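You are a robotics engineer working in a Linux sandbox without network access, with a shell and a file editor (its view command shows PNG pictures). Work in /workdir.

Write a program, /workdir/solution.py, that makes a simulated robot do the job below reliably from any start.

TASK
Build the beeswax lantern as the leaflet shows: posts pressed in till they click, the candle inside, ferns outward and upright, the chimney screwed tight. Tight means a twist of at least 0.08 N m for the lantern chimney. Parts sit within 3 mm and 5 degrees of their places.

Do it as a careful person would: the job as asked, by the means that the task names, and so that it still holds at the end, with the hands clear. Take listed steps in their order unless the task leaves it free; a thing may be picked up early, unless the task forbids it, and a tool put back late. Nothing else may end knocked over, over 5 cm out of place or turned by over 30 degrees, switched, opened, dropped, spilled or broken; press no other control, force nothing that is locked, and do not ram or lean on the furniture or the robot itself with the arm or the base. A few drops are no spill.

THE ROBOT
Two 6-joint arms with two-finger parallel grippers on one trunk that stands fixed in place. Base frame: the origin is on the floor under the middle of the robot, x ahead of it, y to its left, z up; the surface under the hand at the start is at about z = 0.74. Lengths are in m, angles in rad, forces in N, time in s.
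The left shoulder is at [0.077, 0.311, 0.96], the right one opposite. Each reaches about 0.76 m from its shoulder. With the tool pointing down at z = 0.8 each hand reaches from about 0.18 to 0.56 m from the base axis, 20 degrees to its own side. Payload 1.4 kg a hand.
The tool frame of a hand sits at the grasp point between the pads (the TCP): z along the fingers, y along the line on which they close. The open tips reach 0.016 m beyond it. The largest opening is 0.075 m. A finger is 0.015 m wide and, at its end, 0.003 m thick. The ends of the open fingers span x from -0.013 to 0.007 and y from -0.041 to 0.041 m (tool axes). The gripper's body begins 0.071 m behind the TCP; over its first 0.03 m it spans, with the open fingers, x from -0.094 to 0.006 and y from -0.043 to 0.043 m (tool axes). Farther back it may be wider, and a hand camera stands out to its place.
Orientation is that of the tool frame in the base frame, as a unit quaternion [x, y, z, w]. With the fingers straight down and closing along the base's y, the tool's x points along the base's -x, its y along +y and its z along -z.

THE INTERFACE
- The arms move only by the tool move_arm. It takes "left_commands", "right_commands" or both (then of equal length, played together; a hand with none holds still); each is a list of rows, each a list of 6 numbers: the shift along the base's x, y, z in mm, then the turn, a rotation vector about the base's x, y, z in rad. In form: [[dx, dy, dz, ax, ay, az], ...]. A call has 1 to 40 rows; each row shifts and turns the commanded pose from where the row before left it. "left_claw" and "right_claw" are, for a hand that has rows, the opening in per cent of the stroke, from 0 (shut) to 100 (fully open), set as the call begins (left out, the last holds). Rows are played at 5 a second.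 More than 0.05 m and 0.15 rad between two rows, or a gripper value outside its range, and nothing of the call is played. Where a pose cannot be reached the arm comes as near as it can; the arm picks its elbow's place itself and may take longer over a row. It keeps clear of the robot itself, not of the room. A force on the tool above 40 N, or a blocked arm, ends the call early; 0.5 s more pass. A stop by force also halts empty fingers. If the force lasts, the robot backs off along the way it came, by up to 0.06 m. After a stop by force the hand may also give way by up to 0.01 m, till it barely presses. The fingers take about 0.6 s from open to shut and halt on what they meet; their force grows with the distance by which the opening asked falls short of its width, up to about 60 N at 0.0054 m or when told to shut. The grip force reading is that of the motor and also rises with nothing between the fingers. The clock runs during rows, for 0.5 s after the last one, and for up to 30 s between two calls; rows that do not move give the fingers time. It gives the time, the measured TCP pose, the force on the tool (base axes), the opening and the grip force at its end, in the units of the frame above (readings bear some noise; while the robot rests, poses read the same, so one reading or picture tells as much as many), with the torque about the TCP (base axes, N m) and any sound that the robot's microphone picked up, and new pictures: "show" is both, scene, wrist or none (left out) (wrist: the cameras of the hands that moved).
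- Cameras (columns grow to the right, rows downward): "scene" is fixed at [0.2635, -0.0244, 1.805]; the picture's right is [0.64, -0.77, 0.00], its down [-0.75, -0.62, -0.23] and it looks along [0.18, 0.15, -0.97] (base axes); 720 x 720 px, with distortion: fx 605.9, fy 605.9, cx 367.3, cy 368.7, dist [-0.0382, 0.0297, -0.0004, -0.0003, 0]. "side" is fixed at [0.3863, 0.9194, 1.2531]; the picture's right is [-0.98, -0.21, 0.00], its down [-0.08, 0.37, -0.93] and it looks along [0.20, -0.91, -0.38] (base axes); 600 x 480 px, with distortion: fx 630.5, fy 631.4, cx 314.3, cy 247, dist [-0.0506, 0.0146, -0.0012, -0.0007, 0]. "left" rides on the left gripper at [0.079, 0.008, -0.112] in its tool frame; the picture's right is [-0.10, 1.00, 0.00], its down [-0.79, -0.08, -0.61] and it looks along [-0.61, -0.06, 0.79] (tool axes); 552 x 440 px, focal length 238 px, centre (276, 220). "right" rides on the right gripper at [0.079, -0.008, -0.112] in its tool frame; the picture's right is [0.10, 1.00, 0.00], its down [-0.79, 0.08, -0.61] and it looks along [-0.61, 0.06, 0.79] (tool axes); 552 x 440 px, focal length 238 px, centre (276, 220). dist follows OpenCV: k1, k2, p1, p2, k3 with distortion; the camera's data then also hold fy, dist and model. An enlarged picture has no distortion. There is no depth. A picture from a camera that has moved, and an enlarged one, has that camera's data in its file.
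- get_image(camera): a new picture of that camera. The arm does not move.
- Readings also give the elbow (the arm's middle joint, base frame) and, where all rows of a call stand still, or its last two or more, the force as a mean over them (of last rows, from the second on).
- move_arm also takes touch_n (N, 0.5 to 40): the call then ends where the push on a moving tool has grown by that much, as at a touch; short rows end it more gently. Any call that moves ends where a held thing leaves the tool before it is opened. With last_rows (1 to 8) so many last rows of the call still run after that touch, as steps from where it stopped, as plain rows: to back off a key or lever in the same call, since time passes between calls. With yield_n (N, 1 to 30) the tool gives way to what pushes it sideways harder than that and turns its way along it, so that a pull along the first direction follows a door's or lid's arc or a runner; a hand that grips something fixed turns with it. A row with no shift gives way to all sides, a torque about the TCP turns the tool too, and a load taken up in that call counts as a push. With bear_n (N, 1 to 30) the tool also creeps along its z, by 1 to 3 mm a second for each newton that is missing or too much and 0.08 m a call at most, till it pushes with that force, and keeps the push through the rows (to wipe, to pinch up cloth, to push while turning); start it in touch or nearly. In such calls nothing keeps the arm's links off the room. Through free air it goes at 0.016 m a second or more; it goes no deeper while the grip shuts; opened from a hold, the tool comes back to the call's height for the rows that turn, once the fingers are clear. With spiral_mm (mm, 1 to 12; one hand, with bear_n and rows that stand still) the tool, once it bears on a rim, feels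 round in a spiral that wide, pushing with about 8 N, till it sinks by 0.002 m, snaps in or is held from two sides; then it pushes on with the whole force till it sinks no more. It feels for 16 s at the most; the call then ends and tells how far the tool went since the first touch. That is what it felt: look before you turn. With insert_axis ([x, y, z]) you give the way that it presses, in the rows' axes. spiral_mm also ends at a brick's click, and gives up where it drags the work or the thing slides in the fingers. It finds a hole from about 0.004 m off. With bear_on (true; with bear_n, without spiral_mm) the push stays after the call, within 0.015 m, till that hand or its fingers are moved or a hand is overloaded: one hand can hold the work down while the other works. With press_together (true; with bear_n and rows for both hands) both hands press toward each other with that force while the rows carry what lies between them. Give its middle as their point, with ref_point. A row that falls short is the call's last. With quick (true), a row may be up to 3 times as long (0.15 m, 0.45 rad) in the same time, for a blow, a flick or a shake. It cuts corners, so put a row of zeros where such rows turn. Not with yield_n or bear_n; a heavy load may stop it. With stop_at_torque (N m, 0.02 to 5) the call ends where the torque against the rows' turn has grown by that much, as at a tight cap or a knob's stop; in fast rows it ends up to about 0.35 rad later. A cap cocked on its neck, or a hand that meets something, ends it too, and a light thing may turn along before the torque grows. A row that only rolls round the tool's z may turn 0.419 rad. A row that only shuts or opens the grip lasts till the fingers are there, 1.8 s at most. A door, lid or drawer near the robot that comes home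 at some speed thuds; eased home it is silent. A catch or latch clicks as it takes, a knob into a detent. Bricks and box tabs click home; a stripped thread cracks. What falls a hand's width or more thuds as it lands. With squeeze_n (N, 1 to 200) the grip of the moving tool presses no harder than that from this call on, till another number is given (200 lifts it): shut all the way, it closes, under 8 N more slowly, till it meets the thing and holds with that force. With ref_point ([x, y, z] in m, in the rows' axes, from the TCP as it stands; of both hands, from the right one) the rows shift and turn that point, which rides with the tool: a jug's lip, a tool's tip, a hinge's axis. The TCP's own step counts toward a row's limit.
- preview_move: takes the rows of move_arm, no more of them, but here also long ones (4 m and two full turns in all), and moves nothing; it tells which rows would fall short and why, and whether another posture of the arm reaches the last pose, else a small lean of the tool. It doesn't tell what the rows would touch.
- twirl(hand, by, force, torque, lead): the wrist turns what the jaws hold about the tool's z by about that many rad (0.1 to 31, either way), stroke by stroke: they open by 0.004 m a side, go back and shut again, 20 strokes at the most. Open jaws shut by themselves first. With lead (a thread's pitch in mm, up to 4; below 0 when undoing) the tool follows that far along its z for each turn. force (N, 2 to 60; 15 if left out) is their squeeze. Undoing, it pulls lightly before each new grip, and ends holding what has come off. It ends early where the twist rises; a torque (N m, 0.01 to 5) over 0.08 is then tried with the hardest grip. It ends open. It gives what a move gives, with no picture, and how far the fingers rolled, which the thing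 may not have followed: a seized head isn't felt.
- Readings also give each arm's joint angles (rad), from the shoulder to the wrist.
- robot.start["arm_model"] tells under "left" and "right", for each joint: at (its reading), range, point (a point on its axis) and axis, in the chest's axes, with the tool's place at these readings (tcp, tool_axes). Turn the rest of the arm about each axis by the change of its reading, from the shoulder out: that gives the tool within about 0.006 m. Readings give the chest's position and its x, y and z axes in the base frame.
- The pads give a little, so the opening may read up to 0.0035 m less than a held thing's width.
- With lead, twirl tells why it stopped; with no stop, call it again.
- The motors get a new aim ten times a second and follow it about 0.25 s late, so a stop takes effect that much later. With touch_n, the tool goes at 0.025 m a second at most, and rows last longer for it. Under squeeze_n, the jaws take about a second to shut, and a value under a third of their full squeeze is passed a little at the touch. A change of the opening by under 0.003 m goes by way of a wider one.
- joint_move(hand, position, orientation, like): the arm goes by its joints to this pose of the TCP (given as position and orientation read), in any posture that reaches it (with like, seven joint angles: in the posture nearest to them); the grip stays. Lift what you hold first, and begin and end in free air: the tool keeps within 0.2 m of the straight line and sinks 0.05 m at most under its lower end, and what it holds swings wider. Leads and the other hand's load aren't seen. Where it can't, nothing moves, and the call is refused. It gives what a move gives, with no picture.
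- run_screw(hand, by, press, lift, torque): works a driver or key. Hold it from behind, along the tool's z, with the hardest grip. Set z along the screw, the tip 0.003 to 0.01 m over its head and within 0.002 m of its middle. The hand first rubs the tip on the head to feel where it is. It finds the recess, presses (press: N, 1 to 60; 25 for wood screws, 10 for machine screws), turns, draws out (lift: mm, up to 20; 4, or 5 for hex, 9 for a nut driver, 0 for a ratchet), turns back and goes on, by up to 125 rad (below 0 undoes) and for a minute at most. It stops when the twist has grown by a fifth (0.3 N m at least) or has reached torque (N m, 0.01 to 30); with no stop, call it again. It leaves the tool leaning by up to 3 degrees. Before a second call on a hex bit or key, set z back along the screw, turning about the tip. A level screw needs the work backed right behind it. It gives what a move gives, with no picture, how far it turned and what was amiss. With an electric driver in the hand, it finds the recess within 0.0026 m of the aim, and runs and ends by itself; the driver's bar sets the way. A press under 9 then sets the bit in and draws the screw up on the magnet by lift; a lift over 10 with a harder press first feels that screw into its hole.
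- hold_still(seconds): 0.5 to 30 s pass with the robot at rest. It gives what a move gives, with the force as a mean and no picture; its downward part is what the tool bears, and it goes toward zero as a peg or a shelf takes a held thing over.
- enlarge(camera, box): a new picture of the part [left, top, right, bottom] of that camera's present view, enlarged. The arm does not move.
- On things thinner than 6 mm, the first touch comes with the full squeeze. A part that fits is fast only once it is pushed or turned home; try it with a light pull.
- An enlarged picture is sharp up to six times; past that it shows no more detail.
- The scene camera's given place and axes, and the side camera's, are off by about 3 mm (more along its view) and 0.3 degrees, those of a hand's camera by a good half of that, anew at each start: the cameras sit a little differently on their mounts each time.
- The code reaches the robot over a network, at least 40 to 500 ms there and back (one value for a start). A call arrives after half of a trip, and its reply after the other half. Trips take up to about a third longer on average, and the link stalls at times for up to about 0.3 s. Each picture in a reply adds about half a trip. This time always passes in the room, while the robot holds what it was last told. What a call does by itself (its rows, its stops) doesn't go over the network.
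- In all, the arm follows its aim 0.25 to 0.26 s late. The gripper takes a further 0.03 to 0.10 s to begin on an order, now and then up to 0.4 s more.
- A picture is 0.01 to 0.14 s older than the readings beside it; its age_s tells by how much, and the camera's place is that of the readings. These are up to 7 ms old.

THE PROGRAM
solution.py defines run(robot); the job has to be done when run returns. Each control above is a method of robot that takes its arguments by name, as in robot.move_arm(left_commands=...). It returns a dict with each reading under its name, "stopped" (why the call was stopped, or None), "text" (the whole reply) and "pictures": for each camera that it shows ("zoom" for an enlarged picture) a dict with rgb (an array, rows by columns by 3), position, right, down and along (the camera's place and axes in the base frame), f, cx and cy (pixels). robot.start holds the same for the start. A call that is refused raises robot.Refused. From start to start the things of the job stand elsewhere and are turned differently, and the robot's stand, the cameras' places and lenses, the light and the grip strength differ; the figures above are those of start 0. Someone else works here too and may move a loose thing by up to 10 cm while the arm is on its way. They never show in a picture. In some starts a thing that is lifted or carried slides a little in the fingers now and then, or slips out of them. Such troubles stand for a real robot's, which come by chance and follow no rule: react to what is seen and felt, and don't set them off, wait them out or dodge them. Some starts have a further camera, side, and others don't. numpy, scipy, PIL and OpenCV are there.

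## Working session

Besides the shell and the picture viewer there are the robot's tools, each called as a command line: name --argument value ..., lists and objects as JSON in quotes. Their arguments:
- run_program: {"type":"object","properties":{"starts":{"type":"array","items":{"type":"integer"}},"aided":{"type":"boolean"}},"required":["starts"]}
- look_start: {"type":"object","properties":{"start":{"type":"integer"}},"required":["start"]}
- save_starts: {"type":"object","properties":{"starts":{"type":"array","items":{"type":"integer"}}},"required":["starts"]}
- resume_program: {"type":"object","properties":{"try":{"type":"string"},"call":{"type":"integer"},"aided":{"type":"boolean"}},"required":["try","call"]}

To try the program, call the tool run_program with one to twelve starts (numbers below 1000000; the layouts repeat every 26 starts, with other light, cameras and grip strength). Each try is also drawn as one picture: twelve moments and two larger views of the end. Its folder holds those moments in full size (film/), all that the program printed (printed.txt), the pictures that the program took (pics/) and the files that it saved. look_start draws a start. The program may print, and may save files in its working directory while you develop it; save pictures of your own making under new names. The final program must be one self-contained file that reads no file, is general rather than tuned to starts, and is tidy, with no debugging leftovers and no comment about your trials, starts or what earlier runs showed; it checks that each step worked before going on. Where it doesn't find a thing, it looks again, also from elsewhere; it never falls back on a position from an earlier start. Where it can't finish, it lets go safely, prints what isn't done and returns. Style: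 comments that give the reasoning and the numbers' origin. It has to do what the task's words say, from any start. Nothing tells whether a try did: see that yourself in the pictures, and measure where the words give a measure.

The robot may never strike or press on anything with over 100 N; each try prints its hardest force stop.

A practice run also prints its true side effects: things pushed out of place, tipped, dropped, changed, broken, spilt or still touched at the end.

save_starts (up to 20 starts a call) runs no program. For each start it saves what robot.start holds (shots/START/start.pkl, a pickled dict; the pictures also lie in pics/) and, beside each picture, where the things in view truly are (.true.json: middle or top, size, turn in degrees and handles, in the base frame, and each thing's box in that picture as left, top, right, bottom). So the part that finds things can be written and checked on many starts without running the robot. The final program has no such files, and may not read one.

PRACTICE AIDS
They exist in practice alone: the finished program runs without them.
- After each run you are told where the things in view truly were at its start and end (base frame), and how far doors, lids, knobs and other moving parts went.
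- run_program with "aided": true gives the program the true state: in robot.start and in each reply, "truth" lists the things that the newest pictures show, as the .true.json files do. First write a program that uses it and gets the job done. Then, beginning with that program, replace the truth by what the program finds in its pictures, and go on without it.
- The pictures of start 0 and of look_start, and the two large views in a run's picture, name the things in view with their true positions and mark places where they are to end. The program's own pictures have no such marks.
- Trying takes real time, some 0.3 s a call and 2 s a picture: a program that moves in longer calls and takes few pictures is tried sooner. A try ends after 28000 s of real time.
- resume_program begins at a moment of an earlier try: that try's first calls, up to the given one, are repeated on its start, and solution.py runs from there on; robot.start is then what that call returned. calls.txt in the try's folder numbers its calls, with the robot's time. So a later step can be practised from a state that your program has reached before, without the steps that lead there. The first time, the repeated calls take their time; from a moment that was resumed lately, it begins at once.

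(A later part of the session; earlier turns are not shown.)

```bash
cd /workdir; cat src/40_hand.py src/50_paths.py
```

```text
# ---------------------------------------------------------------------------
# A hand: where it truly is, and how to move it finely
# ---------------------------------------------------------------------------
class Trouble(Exception):
    """A step did not work."""


class Calibration:
    """A Kalman filter on what sets the true hand apart from its readings.

    The state holds six joint offsets, the shift and tilt of the arm's foot,
    four joints' give under their load, a shift at the tool, and a small rest
    that holds only near the present posture.
    """
    SPREAD = np.array([0.003, 0.008, 0.008, 0.035, 0.03, 0.03] + [0.007] * 3 + [0.011] * 3
                      + [0.0006, 0.0006, 0.003, 0.003] + [0.0015] * 3 + [0.0008] * 3 + [0.003] * 3)
    GIVE = np.array([0.0007, 0.0003, 0.003, 0.002])     # rad per N m at joints 2 to 5
    PLAY = np.array([0.0023, 0, 0, 0, 0.0008, 0.0005])  # joints whose weight does not take up their play

    def __init__(self, name):
        self.name = name
        self.state = np.zeros(len(self.SPREAD))
        self.state[12:16] = self.GIVE
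        self.doubt = np.diag(self.SPREAD ** 2)
        self.slack = np.zeros(6)

    def terms(self, q):
        T, points, axes = chain(self.name, q)
        back = T[:3, :3].T
        J = block_diag(back, back) @ jacobian(self.name, q)
        masses = [(1.2, (points[1] + points[2]) / 2, 2), (1.2, (points[2] + points[3]) / 2, 3),
                  (0.85, points[4], 5), (0.7, apply(T, (-0.04, 0, -0.11)), 6)]
        load = [sum(np.cross(at - points[j], (0, 0, -9.81 * kg)) @ axes[j] for kg, at, joints in masses if joints > j)
                for j in range(1, 5)]
        lever = np.cross(np.eye(3), T[:3, 3] - (0.42, 0.1 * SIDE[self.name], 0.85)).T
        foot = np.block([[back, back @ lever], [np.zeros((3, 3)), back]])
        return np.hstack([J, foot, J[:, 1:5] * load, np.eye(6)[:, :3], np.eye(6)]), J

    def slack_after(self, turn):
        return np.clip(self.slack - turn, -self.PLAY, self.PLAY)

    def moved(self, turn):
        """The joints turned: the play is taken up, and the local rest fades."""
        self.slack = self.slack_after(turn)
        stays = math.exp(-norm(turn) / 0.5)
        self.state[-6:] *= stays
        self.doubt[-6:] *= stays
        self.doubt[:, -6:] *= stays
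        self.doubt[-6:, -6:] += np.diag(self.SPREAD[-6:] ** 2) * (1 - stays ** 2)

    def error(self, q, slack):
        X, J = self.terms(q)
        return X @ self.state + J @ slack

    def spread(self, q):
        X = self.terms(q)[0]
        return X @ self.doubt @ X.T

    def learn(self, q, error, doubt):
        """Takes over an error measured by a fit that began from this filter's own guess."""
        self.doubt[-6:, -6:] += np.diag(self.SPREAD[-6:] ** 2) * 0.2
        X = self.terms(q)[0]
        S = X @ self.doubt @ X.T
        gain = self.doubt @ X.T @ np.linalg.inv(S)
        self.state += gain @ (error - self.error(q, self.slack))
        self.doubt -= gain @ (S - doubt) @ gain.T


class Hand(Body):
    """A hand as a body at its true pose, with its readings and its command."""
    margin = 0.002
    # The joints' stiffness (N m/rad: torque over deflection in the readings), how far
    # friction holds each behind its command, and how much that lag scatters (rad).
    STIFFNESS = np.array([80.0, 80.0, 80.0, 10.0, 10.0, 10.0])
    LAG = np.array([0.003, 0.0105, 0.0055, 0.0035, 0.0047, 0.004])
    JERK = np.array([0.0015, 0.003, 0.0023, 0.002, 0.0017, 0.002])

    def __init__(self, robot, name):
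        super().__init__("hand", np.eye(4), shape=PALM)
        self.robot, self.name = robot, name
        self.calibration = Calibration(name)
        self.q = None
        self.held = None
        self.note(robot.start)
        self.regain_command()
        self.misplaced = []
        # The camera's place on the hand, as its data give it.
        turn = {"left": (-0.4958, -0.5467, 1.6017), "right": (-0.5336, -0.4831, 1.4159)}[name]
        self.camera = Frame(pose(rotation(turn), (0.079, 0.0077 * SIDE[name], -0.1123)), self)

    def note(self, reply):
        self.reply = reply
        self.opening = reply[self.name + "_gripper_width"]
        self.shape = gripper_shape(self.opening)
        self.force = np.array(reply[self.name + "_wrist_force"])
        # The joint angles are the finest reading of the pose; the third of the seven is a dummy.
        self.note_joints(np.delete(reply[self.name + "_joint angles"], 2))

    def note_joints(self, q):
        if self.q is not None:
            self.calibration.moved(q - self.q)
        self.q, self.read = q, forward(self.name, q)
        self.T = self.read @ nudge(self.calibration.error(q, self.calibration.slack))

    def spread(self):
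        return self.calibration.spread(self.q)

    def learn(self, fit):
        self.calibration.learn(self.q, step_of(inverse(self.read) @ self.T), fit.doubt(self))

    def joints_for(self, T):
        """What the joints will read when the hand is truly at T, and the reach to spare."""
        read = T
        for _ in range(2):
            q = solve_joints(self.name, read)[0]
            read = T @ inverse(nudge(self.calibration.error(q, self.calibration.slack_after(q - self.q))))
        return solve_joints(self.name, read)

    def ease(self, T):
        """How far a true pose lies inside the arm's range; see `ease_of`."""
        return ease_of(*self.joints_for(T))

    def view(self, points=None, least=100):
        """A picture from this hand's camera: all of it, or enlarged round the points."""
        if points is None:
            picture = self.robot.get_image(camera=self.name)["pictures"][self.name]
        else:
            local = apply(inverse(self.camera.world()), points)
            pixels = local[:, :2] / np.maximum(local[:, 2:], 0.02) * 238 + (276, 220)
            picture = zoom(self.robot, self.name, pixels, (552, 440), least)
        # The camera's data carry the readings to a further decimal, apart from a constant shift.
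        C = camera_pose(picture)
        self.misplaced.append(C[:3, 3] - (self.read @ self.camera.T)[:3, 3])
        C[:3, 3] -= np.mean(self.misplaced, 0)
        self.note_joints(solve_joints(self.name, C @ inverse(self.camera.T))[0])
        return View(picture, self.camera)

    def play(self, path, claw=None, **options):
        """Plays commanded joint angles, one set a row; False if the call was stopped."""
        rows = [self.command]
        for B in [forward(self.name, within_range(q)) for q in path]:
            distance, angle = gap(rows[-1], B)
            # A row may span 0.05 m and 0.15 rad at the most.
            count, A = max(1, math.ceil(max(distance / 0.045, angle / 0.14))), rows[-1]
            rows += [between(A, B, (k + 1) / count) for k in range(count)]
        for first in range(1, len(rows), 40):
            call = {self.name + "_commands": [self.row_to(T) for T in rows[first:first + 40]], **options}
            if claw is not None:
                call[self.name + "_claw"] = float(np.clip(claw / FULL_OPENING * 100, 0, 100))
            self.note(self.robot.move_arm(**call))
            if self.reply["stopped"] or "out of reach" in self.reply["text"]:
                self.regain_command()
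                return False
        return True

    def row_to(self, T):
        """The next row. The robot counts in tenths of a mm, so the command is kept as it is rounded."""
        way = (T[:3, 3] - self.command[:3, 3]).round(4)
        turn = rotation_vector(T[:3, :3] @ self.command[:3, :3].T).round(4)
        self.command = pose(rotation(turn) @ self.command[:3, :3], self.command[:3, 3] + way)
        return [*(way * 1000).tolist(), *turn.tolist()]

    def regain_command(self):
        """Rows add to the last command, which no reading tells; a move to a given pose sets it anew."""
        reply, self.command = self.reply, self.read
        try:
            self.note(self.robot.joint_move(hand=self.name, position=self.read[:3, 3].tolist(),
                                            orientation=Rotation.from_matrix(self.read[:3, :3]).as_quat().tolist(),
                                            like=np.insert(self.q, 2, 0).tolist()))
        except self.robot.Refused:
            pass    # The robot puts the command of a stopped call close to the measured pose.
        self.reply = reply

    def aim(self):
        return solve_joints(self.name, self.command)[0]

    def wait(self, rows=2, **options):
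        return self.play([self.aim()] * rows, **options)

    def follow(self, path, **options):
        """Goes through joint angles, with each joint's command ahead by its friction's lag."""
        path = np.array([self.q] + list(path))
        lead, rows = np.clip(self.aim() - self.q, -self.LAG, self.LAG), []
        for step, q in zip(np.diff(path, axis=0), path[1:]):
            # A joint that hardly moves keeps its lead; one that moves needs all of it.
            lead = np.clip(lead + step * 6, -self.LAG, self.LAG)
            rows.append(q + lead)
        return self.play(rows + rows[-1:], **options)

    def glide(self, T, step=0.006, **options):
        """A straight move to a true pose, by `step` m a row."""
        distance, angle = gap(self.T, T)
        count = max(1, math.ceil(max(distance, angle * 0.2) / step))
        return self.follow([self.joints_for(between(self.T, T, (k + 1) / count))[0] for k in range(count)], **options)

    def steer(self, frame, goal, tolerance, tries=10):
        """Brings a frame that rides with the hand to within `tolerance` (goal's axes) of a pose.

        Each joint that is moved lands a little at random, so only those are moved
        whose gain is worth more than their scatter.
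        """
        scale = block_diag(goal[:3, :3].T, goal[:3, :3].T) / np.array(tolerance)[:, None]
        for attempt in range(tries + 1):
            now = frame.world()
            error = scale @ np.concatenate([goal[:3, 3] - now[:3, 3], rotation_vector(goal[:3, :3] @ now[:3, :3].T)])
            if abs(error).max() < 1 or attempt == tries:
                break
            J = jacobian(self.name, self.q)
            J[:3] += np.cross(J[3:].T, now[:3, 3] - self.read[:3, 3]).T
            J = scale @ J
            scatter = norm(J, axis=0) ** 2 * self.JERK ** 2
            options = []
            for used in itertools.product((0, 1), repeat=6):
                if any(used):
                    A = J * used
                    turn = np.linalg.solve(A.T @ A + np.eye(6) * 400, A.T @ error)
                    options.append((norm(A @ turn - error) ** 2 + 0.5 * scatter @ used, turn))
            turn = min(options, key=lambda option: option[0])[1]
            way, lead = np.sign(turn), self.aim() - self.q
            # A joint that sticks though it has its usual lead keeps what it has.
            lead = np.where(way == 0, lead * 0.5, way * np.maximum(self.LAG, way * lead))
            if not self.play([self.q + turn + lead] * 2):
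                return False
        return abs(error).max() < 1

    def yielding(self, q, force, point, torque=0.0):
        """The command that presses with `force` at a point (base frame) while the joints stay at q."""
        T = forward(self.name, q)
        wrench = np.concatenate([force, np.cross(point - T[:3, 3], force) + torque])
        return q + jacobian(self.name, q).T @ wrench / self.STIFFNESS


# ---------------------------------------------------------------------------
# Keeping clear of things
# ---------------------------------------------------------------------------
class Obstacles:
    """The bounds of some bodies, and the table."""

    def __init__(self, bodies, table=True):
        bounds = [(body.world() @ B, half) for body in bodies for B, half in body.shape.bounds]
        if table:
            bounds.append((shift(0.5, 0, TABLE - 0.5), (2, 2, 0.5)))
        poses = np.array([T for T, _ in bounds])
        self.middles, self.axes = poses[:, :3, 3], poses[:, :3, :3]
        self.halves = np.array([half for _, half in bounds])

    def distances(self, points, far=0.05):
        """Each point's distance from the nearest bound (below 0 inside), up to `far`."""
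        middle = (points.min(0) + points.max(0)) / 2
        off = abs(np.einsum("sji,sj->si", self.axes, middle - self.middles)) - self.halves
        near = norm(np.maximum(off, 0), axis=1) < norm(points - middle, axis=1).max() + far
        if not near.any():
            return np.full(len(points), far)
        off = abs((points[None] - self.middles[near, None]) @ self.axes[near]) - self.halves[near, None]
        outside = np.sqrt(np.square(np.maximum(off, 0)).sum(2))
        return np.minimum((outside + np.minimum(off.max(2), 0)).min(0), far)

    def clearance(self, T, skin):
        return self.distances(apply(T, skin)).min()


def arm_body(hand):
    """A hand's upper arm, forearm and wrist as a body; the links are about 0.07 m thick."""
    joints = chain(hand.name, hand.q)[1][1:5]
    shape = Shape()
    for a, b in zip(joints, joints[1:]):
        along = unit(b - a)
        across = unit(np.cross(along, (0.3, 1, 0.1)))
        T = pose(np.column_stack([along, across, np.cross(along, across)]), a)
        extent = (-0.04, norm(b - a) + 0.04), span(0, 0.04), span(0, 0.04)
        shape.bound(*extent, T)
        shape.solids.append(block(*extent).moved(T))
    return Body("arm", np.eye(4), shape=shape)


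class Route:
    """Finds joint angles that lead a hand, and what it holds, round the obstacles."""
    WANTED = 0.025          # room for the arm's trailing and for a held thing's sway
    NEEDED = 0.012
    PACE = np.array([1.6, 1.6, 1.6, 1.2, 1.0, 0.8])     # how much each joint's turn moves the hand

    def __init__(self, hand, obstacles, skin):
        self.name, self.obstacles = hand.name, obstacles
        self.skin = apply(inverse(hand.read) @ hand.T, skin)

    def clearance(self, q):
        T, joints, _ = chain(self.name, q)
        links = joints[2] + np.outer((0.3, 0.55, 0.8, 1.0), joints[3] - joints[2])
        skin = apply(T, self.skin)
        upper_arm = joints[1] + np.outer(np.linspace(0, 1, 7), joints[2] - joints[1])
        own = norm(skin[::6, None] - upper_arm, axis=2).min()
        return min(self.obstacles.distances(skin).min(), self.obstacles.distances(links, 0.1).min() - 0.045, own - 0.05)

    def steps(self, corners, pace):
        path = []
        for a, b in zip(corners, corners[1:]):
            count = max(1, math.ceil(abs((b - a) * self.PACE).max() / pace))
            path += [a + (b - a) * (k + 1) / count for k in range(count)]
        return path

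    def cost(self, corners, limit):
        """Length plus crowding, and the least clearance."""
        total, least = sum(abs((b - a) * self.PACE).max() for a, b in zip(corners, corners[1:])), 1.0
        for q in self.steps(corners, 0.06):
            if total > limit:
                break
            room = self.clearance(q)
            least = min(least, room)
            total += max(0.0, 1 - room / self.WANTED) ** 2 * 3
        return total, least

    def raised(self, q, height):
        """The posture with the wrist higher, drawn in where the arm is too short for that."""
        T = forward(self.name, q)
        inward = np.append(unit(shoulder(self.name)[:2] - T[:2, 3]), 0)
        for pull in np.arange(0, 0.3, 0.01):
            higher, spare = solve_joints(self.name, shift(*(UPRIGHT * height + inward * pull)) @ T)
            if spare > 0.005:
                return np.clip(higher, JOINT_LOW + 0.05, JOINT_HIGH - 0.05)
        return q

    def find(self, start, end):
        """The corners of a path, or None. Detours are tried first, then varied at random."""
        needed = min(self.NEEDED, self.clearance(start) - 0.002, self.clearance(end) - 0.002)
        best, cost, least = None, np.inf, -1.0
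        for up, down in [(0, 0), (0.05, 0.05), (0.11, 0.11), (0.11, 0), (0, 0.11), (0.17, 0.17)]:
            corners = [start, self.raised(start, up), self.raised(end, down), end]
            outcome = self.cost(corners, cost)
            if outcome[0] < cost:
                best, (cost, least) = corners, outcome
        chance = np.random.default_rng(0)
        for attempt in range(400):
            if least >= needed:
                return best
            corners = list(best)
            k = 1 + attempt % 2
            varied = corners[k] + chance.normal(size=6) / self.PACE * chance.choice((0.08, 0.2, 0.4))
            corners[k] = np.clip(varied, JOINT_LOW + 0.05, JOINT_HIGH - 0.05)
            corners[k][2] = max(corners[k][2], FOREARM_BEND + 0.2)
            outcome = self.cost(corners, cost)
            if outcome[0] < cost:
                best, (cost, least) = corners, outcome
        return best if least > min(needed, 0.006) else None
```

```bash
cd /workdir; cat src/70_work.py
```

```text
# ---------------------------------------------------------------------------
# Handling things
# ---------------------------------------------------------------------------
# How well a pose is known, as standard deviations of shifts (m) and turns (rad).
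RESTING = (0.001, 0.001, 0.0002, 0.002, 0.002, 0.01)        # a thing on the table, seen before
NUDGED = (0.012, 0.012, 0.0005, 0.004, 0.004, 0.1)          # one that may have been pushed
IN_SLOT = (0.0015, 0.0005, 0.0003, 0.015, 0.005, 0.008)     # a part in its holder
IN_HAND = (0.003, 0.001, 0.004, 0.003, 0.025, 0.003)        # a gripped part (tool axes), which may slide along the pads
GRASP_TOLERANCE = (0.001, 0.001, 0.001, 0.02, 0.02, 0.02)
FOUND = 0.4         # the share of a thing's edges that a picture must show; a true match has 0.6 to 0.95
DOWN = -UPRIGHT


def up(T, height):
    return shift(z=height) @ T


def corners_of(body):
    signs = np.array(list(itertools.product((-1, 1), repeat=3)))
    return np.vstack([apply(body.world() @ B, half * signs) for B, half in body.shape.bounds])


def turns(count):
    return [pose(rot_z(2 * np.pi * k / count)) for k in range(count)]


def cheapest(options):
    """Of tuples that begin with a cost, the one with the least."""
    return min(options, key=lambda option: option[0], default=(np.inf,))


def between_pads(part, across=IN_HAND[1]):
    """Lays a held part's y along the tool's, as the pads do, and gives the spread of its pose."""
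    y = part.T[:3, 1] * np.sign(part.T[1, 1])
    part.T = pose(rotation(np.cross(y, (0, 1, 0)))) @ part.T
    back = part.T[:3, :3].T
    carry = np.block([[back, back @ np.cross(np.eye(3), part.T[:3, 3]).T], [np.zeros((3, 3)), back]])
    return carry @ np.diag(np.square([IN_HAND[0], across, *IN_HAND[2:]])) @ carry.T


def tool_at(point, tilt, heading=0.0, pad=(0, 0, 0)):
    """The tool's pose that brings `pad` (tool axes) to a point; angles in degrees."""
    R = tool_axes(heading * DEG, tilt * DEG)
    return pose(R, point - R @ pad)


class Grip:
    """A way to hold a part: the tool's pose in the part's axes, and what goes with it.

    `dip` is how far the hand comes straight down onto the grip, `rise` how far it
    then lifts, and `cost` how much less this grip is liked than the best one.
    """

    def __init__(self, tool, width, opening, dip, rise, cost=0.0):
        self.tool, self.width, self.opening = tool, width, opening
        self.dip, self.rise, self.cost = dip, rise, cost
        self.release = min(opening, width + 0.009)


class Bench:
    """The two hands and the things on the table; seeing them, and moving among them."""

    def __init__(self, robot):
        self.robot = robot
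        self.hands = [Hand(robot, name) for name in SIDE]
        self.things = [Body("trunk", np.eye(4))]
        self.front_edge = None
        self.lookout = None

    def other(self, hand):
        return self.hands[hand is self.hands[0]]

    def nearest_hand(self, thing):
        return min(self.hands, key=lambda hand: norm(shoulder(hand.name) - thing.world()[:3, 3]))

    def all(self, kind):
        return [thing for thing in self.things if thing.kind == kind]

    def family(self, body):
        """A body with all that rides on it."""
        return [thing for thing in self.things if body in thing.lineage()]

    def apart_from(self, *frames):
        return [thing for thing in self.things if not set(frames) & set(thing.lineage())]

    def limbs(self):
        return self.hands + [arm_body(hand) for hand in self.hands]

    def screens(self):
        return self.things + self.limbs()

    def park(self, hand, swing=65):
        """Off to its side, where the arm hides nothing from the scene camera."""
        s, self.lookout = SIDE[hand.name], None
        T = shift(*shoulder(hand.name)) @ pose(rot_z(s * swing * DEG)) @ pose(tool_axes(0, 10 * DEG), (0.25, 0, 0.06))
        if gap(hand.T, T)[0] > 0.04:
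            self.travel(hand, T)

    def travel(self, hand, T, claw=None):
        """Through free air to a true pose."""
        skin = gripper_skin(max(hand.opening, claw or 0))
        if hand.held:
            skin = np.vstack([skin, apply(hand.held.T, hand.held.shape.skin())])
        other = self.other(hand)
        route = Route(hand, Obstacles(self.apart_from(hand) + [other, arm_body(other)]), skin)
        corners = route.find(hand.q, within_range(hand.joints_for(T)[0]))
        if corners is None:
            raise Trouble("no free way for the %s hand" % hand.name)
        # The arm trails its command by a quarter second, so it goes slowly where it is near things.
        path, last, pace = [], hand.q, 0.03
        for q in route.steps(corners, 0.012):
            if abs((q - last) * Route.PACE).max() > pace:
                path.append(q)
                last, pace = q, np.interp(route.clearance(q), (0.015, 0.05), (0.03, 0.1))
        if not hand.follow(path + corners[-1:], claw=claw):
            raise Trouble("the %s hand was stopped on its way" % hand.name)

    def strain(self, hand, T, heights, skin, obstacles, spare=0.0):
        """How awkward it is to be at these heights above T, the last of them 0; infinite if it can't be done."""
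        ease = 1.0
        for height in heights:
            q, reach = hand.joints_for(up(T, height))
            ease = min(ease, ease_of(q, reach))
            if ease < 0.025:
                return np.inf
        room = min(obstacles.clearance(T, skin), apply(T, PALM_SKIN)[:, 2].min() - TABLE,
                   arm_clearance(hand.name, q, obstacles, apply(T, skin))) - spare
        if room < 0.001:
            return np.inf
        return max(0, 1 - ease / 0.3) ** 2 + max(0, 1 - room / 0.012) ** 2 + 0.05 * q[5] ** 2

    def vantage(self, eye, T, points, owner, screens, distance=0.13, facing=0.0, tilts=(30, 45, 60)):
        """Takes a hand to where its camera sees the points, with its TCP `distance` short of T; False if it can't.

        `facing` is the cosine that the line of sight should have with T's y axis.
        """
        obstacles, skin, best = Obstacles(screens), gripper_skin(FULL_OPENING), (np.inf,)
        for heading, tilt in itertools.product(np.arange(-90, 91, 15), tilts):
            # Beyond the fingertips, a little toward the camera's side, the view is free.
            place = tool_at(T[:3, 3], tilt, bearing(eye.name, T[:3, 3]) / DEG + heading, (0.015, 0, distance))
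            cost = self.strain(eye, place, (0,), skin, obstacles, spare=0.025)
            if cost < best[0]:
                lens = (place @ eye.camera.T)[:3, 3]
                cost += 3 * (1 - unhidden(lens, points, screens, owner).mean())
                cost += 8 * max(0, facing - abs(unit(lens - T[:3, 3]) @ T[:3, 1])) ** 2
                best = cheapest([best, (cost, place)])
        if len(best) > 1:
            self.travel(eye, best[1], claw=FULL_OPENING)
        return len(best) > 1

    def overviews(self):
        """Views of the table, each from elsewhere or with the arms elsewhere."""
        cameras = [name for name in ("scene", "side") if name in self.robot.start["pictures"]]
        for swing in (65, 105):
            for hand in self.hands:
                self.park(hand, swing)
            for name in cameras:
                picture = self.robot.get_image(camera=name)["pictures"][name]
                yield View(picture, Frame(camera_pose(picture)))
        for hand, swing in itertools.product(self.hands, (-30, 20)):
            if not hand.held:
                turn = pose(rot_z(SIDE[hand.name] * swing * DEG), shoulder(hand.name))
                self.travel(hand, turn @ pose(tool_axes(0, 5 * DEG), (0.25, 0, 0.1)), claw=FULL_OPENING)
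                yield hand.view()
                self.park(hand)

    def survey(self):
        """Checks that each loose thing is in its place, and seeks those that are not."""
        sought = [thing for thing in self.things if thing.parent is None and thing.kind in CUES]
        for view in self.overviews():
            chart = Chart(view)
            if self.front_edge is None:
                self.front_edge = chart.front_edge()
            if not self.all("leaflet"):
                self.things += [Body("leaflet", T) for T in [chart.leaflet()] if T is not None]
            for search in (False, True):
                for thing in list(sought):
                    family, others, before = self.family(thing), self.apart_from(*sought) + self.limbs(), thing.T
                    if search:
                        score = chart.find(thing, family, others)
                    else:
                        score = chart.match(thing, family, self.screens(), before, surveyed(thing), 12)[0] - 0.15
                    distance, angle = gap(before, thing.T)
                    # What a hand's camera has measured from close by is finer than this view.
                    if score < FOUND or distance < 0.008 and angle < 0.1:
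                        thing.T = before
                    if score >= FOUND:
                        thing.doubt = surveyed(thing)
                        sought.remove(thing)
            # The roof may hide its rest altogether.
            if all(thing.kind == "roof rest" for thing in sought):
                return
        raise Trouble("the %s is nowhere to be seen" % sought[0].kind)

    def look(self, hand, thing):
        """Measures how the hand stands to a thing, and corrects both."""
        root = thing.lineage()[-1]
        views = [hand.view(), hand.view(corners_of(thing))]
        best = (np.inf,)
        for doubt, frame in ((root.doubt, hand), (root.doubt, root), (NUDGED, root)):
            free = {hand: hand.spread(), thing: IN_SLOT, root: doubt}
            fit = Fit(views, self.family(root), self.screens(), free).locate(frame)
            share = min(fit.support([thing])[0], fit.support()[0])
            if -share < best[0] - 0.08:
                best = (-share, fit, [frame.T for frame in fit.frames])
            fit.undo()
            if share > 0.7:
                break
        _, fit, poses = best
        if -best[0] < FOUND:
            raise Trouble("the %s is not where it was" % thing.kind)
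        for frame, T in zip(fit.frames, poses):
            frame.T = T
        hand.learn(fit)
        root.doubt = fit.doubt(root) + np.diag(np.square(RESTING))

    def inspect(self, hand, thing, **how):
        """Takes an empty hand to where it sees a thing, and looks at it."""
        other, points = self.other(hand), apply(thing.world(), thing.shape.points[::3])
        T = pose(thing.world()[:3, :3], corners_of(thing).mean(0))
        if not self.vantage(hand, T, points, thing, self.things + [other, arm_body(other)], **how):
            raise Trouble("there is no place from which to see the %s" % thing.kind)
        self.look(hand, thing)


class Handling(Bench):
    """Taking, carrying, dragging and inserting."""

    def choose(self, thing, grips, seats, height):
        """The easiest way to carry a thing to a seat, which it enters from `height` above.

        Returns its cost, the hand, the grip, the turn of the thing's axes (one
        that its symmetry allows) to which the grip refers, and the seat.
        """
        obstacles = Obstacles(self.apart_from(thing), table=False)
        symmetry, best = turns(SYMMETRY[thing.kind]), (np.inf,)
        held = thing.parent in self.hands
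        for hand, grip in [(thing.parent, thing.parent.grip)] if held else itertools.product(self.hands, grips):
            if grip.cost >= best[0]:
                continue
            skin, heights = gripper_skin(grip.opening), (max(grip.dip, grip.rise), 0)
            pick = (0.0, np.eye(4)) if held else cheapest(
                (self.strain(hand, thing.world() @ turn @ grip.tool, heights, skin, obstacles), turn) for turn in symmetry)
            if pick[0] + grip.cost < best[0]:
                skin = gripper_skin(grip.release)
                place = cheapest((self.strain(hand, seat.world() @ grip.tool, (height, 0), skin, obstacles) + seat.cost, seat)
                                 for seat in seats)
                best = cheapest([best, (pick[0] + place[0] + grip.cost, hand, grip, pick[1], place[-1])])
        return best

    def reach_for(self, hand, thing, grip):
        """Brings the open fingers round a thing, looking from afar and from close by."""
        def grasp(height):
            return up(thing.world() @ grip.tool, height)

        self.park(self.other(hand))
        self.travel(hand, grasp(grip.dip + 0.01) @ shift(z=-0.03), claw=grip.opening)
        self.look(hand, thing)
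        hand.glide(grasp(grip.dip))
        self.look(hand, thing)
        hand.steer(hand, grasp(grip.dip), GRASP_TOLERANCE)
        hand.glide(grasp(0), step=0.004)
        hand.steer(hand, grasp(0), GRASP_TOLERANCE, tries=4)

    def pinch(self, hand, thing, grip, squeeze=200):
        hand.wait(6, claw=0, squeeze_n=squeeze)
        # The pads give by up to 3.5 mm.
        if not max(0.0015, grip.width - 0.0045) < hand.opening < grip.width + 0.004:
            self.let_go(hand, grip)
            raise Trouble("the fingers missed the %s" % thing.kind)

    def take(self, hand, thing, grip):
        self.reach_for(hand, thing, grip)
        self.pinch(hand, thing, grip)
        thing.attach(hand)
        # The fingers bring it to their middle.
        thing.T = shift(y=-(thing.T @ grip.tool)[1, 3]) @ thing.T
        hand.held, hand.grip, hand.span = thing, grip, hand.opening
        hand.glide(up(hand.T, grip.rise), step=0.004)

    def let_go(self, hand, grip, rise=True):
        """Takes the strain off, opens and rises."""
        hand.play([hand.q] * 2)
        for thing in self.things:
            if thing.parent is hand:
                thing.attach(None)
        hand.held = None
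        hand.wait(3, claw=grip.release)
        if rise:
            hand.glide(up(hand.T, grip.dip + 0.004), step=0.005)

    def free_spots(self, thing, keep_clear=()):
        """Places on the table where a thing may wait, within easy reach of a hand."""
        obstacles = Obstacles(self.apart_from(thing, *self.all("trunk")) + list(keep_clear), table=False)
        radius, here = abs(thing.shape.points[:, :2]).max(), thing.world()[:3, 3]
        grid = np.array(list(itertools.product(np.arange(max(self.front_edge + radius + 0.03, 0.26), 0.65, 0.02),
                                               np.arange(-0.44, 0.45, 0.02), [TABLE + 0.01])))
        room = obstacles.distances(grid, 0.2) - radius * 1.2
        spots = []
        for name in SIDE:
            costs = (((norm(grid - shoulder(name), axis=1) - 0.5) / 0.1) ** 2 + norm(grid - here, axis=1)
                     + np.maximum(0, 1 - room / 0.06) ** 2 * 2 + np.where(room < 0.02, np.inf, 0))
            for _ in range(8):
                k = costs.argmin()
                spots += [Seat(standing(*grid[k, :2], bearing(name, grid[k]) + turn), None, costs[k]) for turn in (0, -0.5, 0.5)]
                costs[norm(grid - grid[k], axis=1) < 0.05] = np.inf
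        return spots

    def set_aside(self, thing, grips, keep_clear=()):
        """Carries a thing to a free spot from which it is easy to take."""
        cost, *plan = self.choose(thing, grips, self.free_spots(thing, keep_clear), 0.03)
        if cost == np.inf:
            raise Trouble("the %s is out of reach" % thing.kind)
        hand, grip, turn, spot = plan
        if not hand.held:
            thing.T = thing.T @ turn
            self.take(hand, thing, grip)
        self.travel(hand, up(spot.T, 0.03) @ inverse(thing.T))
        # The soft arm takes up the 6 mm by which it aims too low.
        self.lower(hand, spot, 0.004, 0.004)
        self.lower(hand, spot, -0.006)
        self.let_go(hand, grip)
        thing.T, thing.doubt = standing(*thing.T[:2, 3], yaw_of(thing.T)), surveyed(thing)

    def fetch(self, thing, grips, seats, height):
        """Takes a thing so that it can go to one of the seats; one that is too far for that is first brought nearer."""
        cost, *plan = self.choose(thing, grips, seats, height)
        if cost > AWKWARD and thing.kind in CUES:
            self.set_aside(thing, grips)
            cost, *plan = self.choose(thing, grips, seats, height)
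        if cost == np.inf:
            raise Trouble("the %s can't be brought to its place" % thing.kind)
        hand, grip, turn, seat = plan
        if not hand.held:
            thing.T = thing.T @ turn
            self.take(hand, thing, grip)
        return hand, seat

    def drag(self, thing, grips, goal, force, spread):
        """Slides a thing over the table to a pose; the fingers pinch it, or spread in a hollow."""
        obstacles = Obstacles(self.apart_from(thing), table=False)
        way = [between(thing.T, goal, part) for part in (0, 0.5, 1)]
        cost, *plan = cheapest(
            (grip.cost + sum(self.strain(hand, T @ grip.tool, (grip.dip, 0), gripper_skin(0.04), obstacles) for T in way), hand, grip)
            for hand in self.hands for grip in grips)
        if cost == np.inf:
            raise Trouble("the %s can't be drawn nearer" % thing.kind)
        hand, grip = plan
        self.reach_for(hand, thing, grip)
        if spread:
            hand.glide(up(hand.T, -0.004), step=0.004)
            hand.wait(4, claw=spread, squeeze_n=200)
        else:
            self.pinch(hand, thing, grip)
        thing.attach(hand)
        for _ in range(4):
            start, now = hand.T, thing.world()
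            turn = wrap(yaw_of(goal) - yaw_of(now))
            if norm(goal[:2, 3] - now[:2, 3]) < 0.008 and abs(turn) < 5 * DEG:
                break
            end = standing(*goal[:2, 3], turn, 0) @ shift(*-now[:2, 3]) @ start
            way = end[:3, 3] - start[:3, 3]
            count = max(3, math.ceil(max(norm(way) / 0.006, abs(turn) / 0.04)))
            # The friction, at a mean radius of 0.053 m, is shared between sliding and turning.
            drive = np.append(way, 0.053 * turn) / math.hypot(norm(way), 0.053 * turn) * force
            path = []
            for k in range(count + 1):
                T, push = between(start, end, k / count), drive * min(1, (k + 1) / 4)
                path.append(hand.yielding(hand.joints_for(T)[0], push[:3] + DOWN * force * 0.4, T[:3, 3], UPRIGHT * 0.053 * push[3]))
            hand.play(path + path[-1:])
            force *= 1.2
        self.let_go(hand, grip)
        thing.T, thing.doubt = standing(*thing.T[:2, 3], yaw_of(thing.T)), NUDGED
        hand.glide(up(hand.T, 0.03))
        self.look(hand, thing)

    def sight(self, hand, seat, region):
        """Measures the held part in the hand, and the hand over the seat."""
        part, root = hand.held, seat.lineage()[-1]
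        eyes = [eye for eye in (self.lookout, hand) if eye]
        views = {eye: [eye.view(), eye.view(region, 140)] for eye in eyes}
        everything, spread = sum(views.values(), []), between_pads(part)
        joint = Fit(everything, self.family(root) + [part], self.screens(),
                    {part: spread, root: root.doubt, **{eye: eye.spread() for eye in eyes}})
        for eye in eyes:
            fit = Fit(views[eye], self.family(root), self.screens(), {eye: eye.spread(), root: root.doubt}).locate(eye)
            if fit.support()[0] < FOUND:
                joint.undo()
                raise Trouble("the %s is not where it was" % root.kind)
        fit = Fit(views[hand], [part], self.screens(), {part: spread}).locate(part)
        if self.lookout:
            # The hand's own camera has fixed it across the pads; the lookout sees it along them.
            fit = Fit(everything[::-1][2:] + views[hand], [part], self.screens(), {part: between_pads(part, 0.0002)}).locate(part)
        if fit.support()[0] < FOUND:
            joint.undo()
            raise Trouble("the %s has moved in the fingers" % part.kind)
        joint.refine((0.001, 0.0007))
        for eye in eyes:
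            eye.learn(joint)
        root.doubt = RESTING

    def insert(self, hand, seat, mouth, tolerance, clear=0.028):
        """Brings the held part over its seat, whose mouth is `mouth` up, and pecks till it sinks in.

        The joints land up to a millimetre off at random, so the first pecks all aim
        at the measured place; later ones feel round it.
        """
        part, entrance = hand.held, up(seat.world(), mouth)
        half = abs(part.shape.points[:, :2]).max(0) + 0.008
        region = np.array([(*(half * corner), z) for corner in CORNERS for z in (-0.008, 0.025)])
        self.travel(hand, up(entrance, clear) @ inverse(part.T))
        lowered = Body("hand", seat.world() @ inverse(part.T), shape=hand.shape)
        eye, foot = self.other(hand), apply(up(entrance, 0.005), part.shape.points[::3])
        screens = self.apart_from(part) + [hand, lowered, arm_body(hand)]
        self.lookout = eye if self.vantage(eye, entrance, foot, None, screens, facing=0.75) else None
        self.sight(hand, seat, apply(entrance, region))
        self.lower(hand, seat, mouth + 0.012, 0.006)
        around = [(0, 0)] * 4 + [(2, 0), (-2, 0), (0, 1.5), (0, -1.5), (0, 0), (0, 0), (3.5, 0), (-3.5, 0), (0, 2.5), (0, -2.5)]
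        rim = 0.0
        for attempt, offset in enumerate(around + around[2:]):
            def aim(z):
                return up(seat.world(), mouth + z) @ shift(*np.multiply(offset, tolerance[:2]))

            if attempt % 4 == 0 or abs(rim) > 0.0018:
                hand.steer(part, aim(0.005 + max(rim, 0)), np.multiply(tolerance, 2), tries=4)
                self.sight(hand, seat, apply(aim(0), region))
            hand.steer(part, aim(0.002), tolerance, tries=6)
            hand.steer(part, aim(-0.005), tolerance, tries=1)
            rim = self.above(hand, seat) - mouth
            if rim < -0.0025:
                return
        self.lower(hand, seat, mouth + clear, 0.006)
        raise Trouble("the %s does not go in" % part.kind)

    def above(self, hand, seat):
        """How high the held part is above its seat."""
        return (inverse(seat.world()) @ hand.held.world())[2, 3]

    def lower(self, hand, seat, height, step=0.002):
        hand.glide(up(seat.world(), height) @ inverse(hand.held.T), step=step)

    def press(self, hand, seat, newtons):
        """Presses the held part down on its seat (pulls, if below 0); True if it clicked."""
        q = hand.joints_for(seat.world() @ inverse(hand.held.T))[0]
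        hand.play([hand.yielding(q, DOWN * newtons, hand.T[:3, 3])] * 3)
        return "snap" in hand.reply["text"]

    def leave(self, hand, seat):
        """Lets go of a part in its seat, and returns how high above the seat it is then seen."""
        part = hand.held
        self.let_go(hand, hand.grip)
        part.T, part.parent = seat.T, seat.parent
        return self.gauge(self.lookout or hand, part, seat)

    def gauge(self, eye, part, seat):
        """How high a part stands above its seat, as a hand's camera sees it."""
        root = seat.lineage()[-1]
        views = [eye.view(), eye.view(corners_of(part))]
        free = {eye: eye.spread(), root: RESTING, part: (0.0005, 0.0005, 0.004, 0.01, 0.01, 0.01)}
        fit = Fit(views, self.family(root), self.screens(), free).locate(part)
        if fit.support([part])[0] < FOUND:
            fit.undo()
            raise Trouble("the %s is not in its place" % part.kind)
        return (inverse(seat.T) @ part.T)[2, 3]
```

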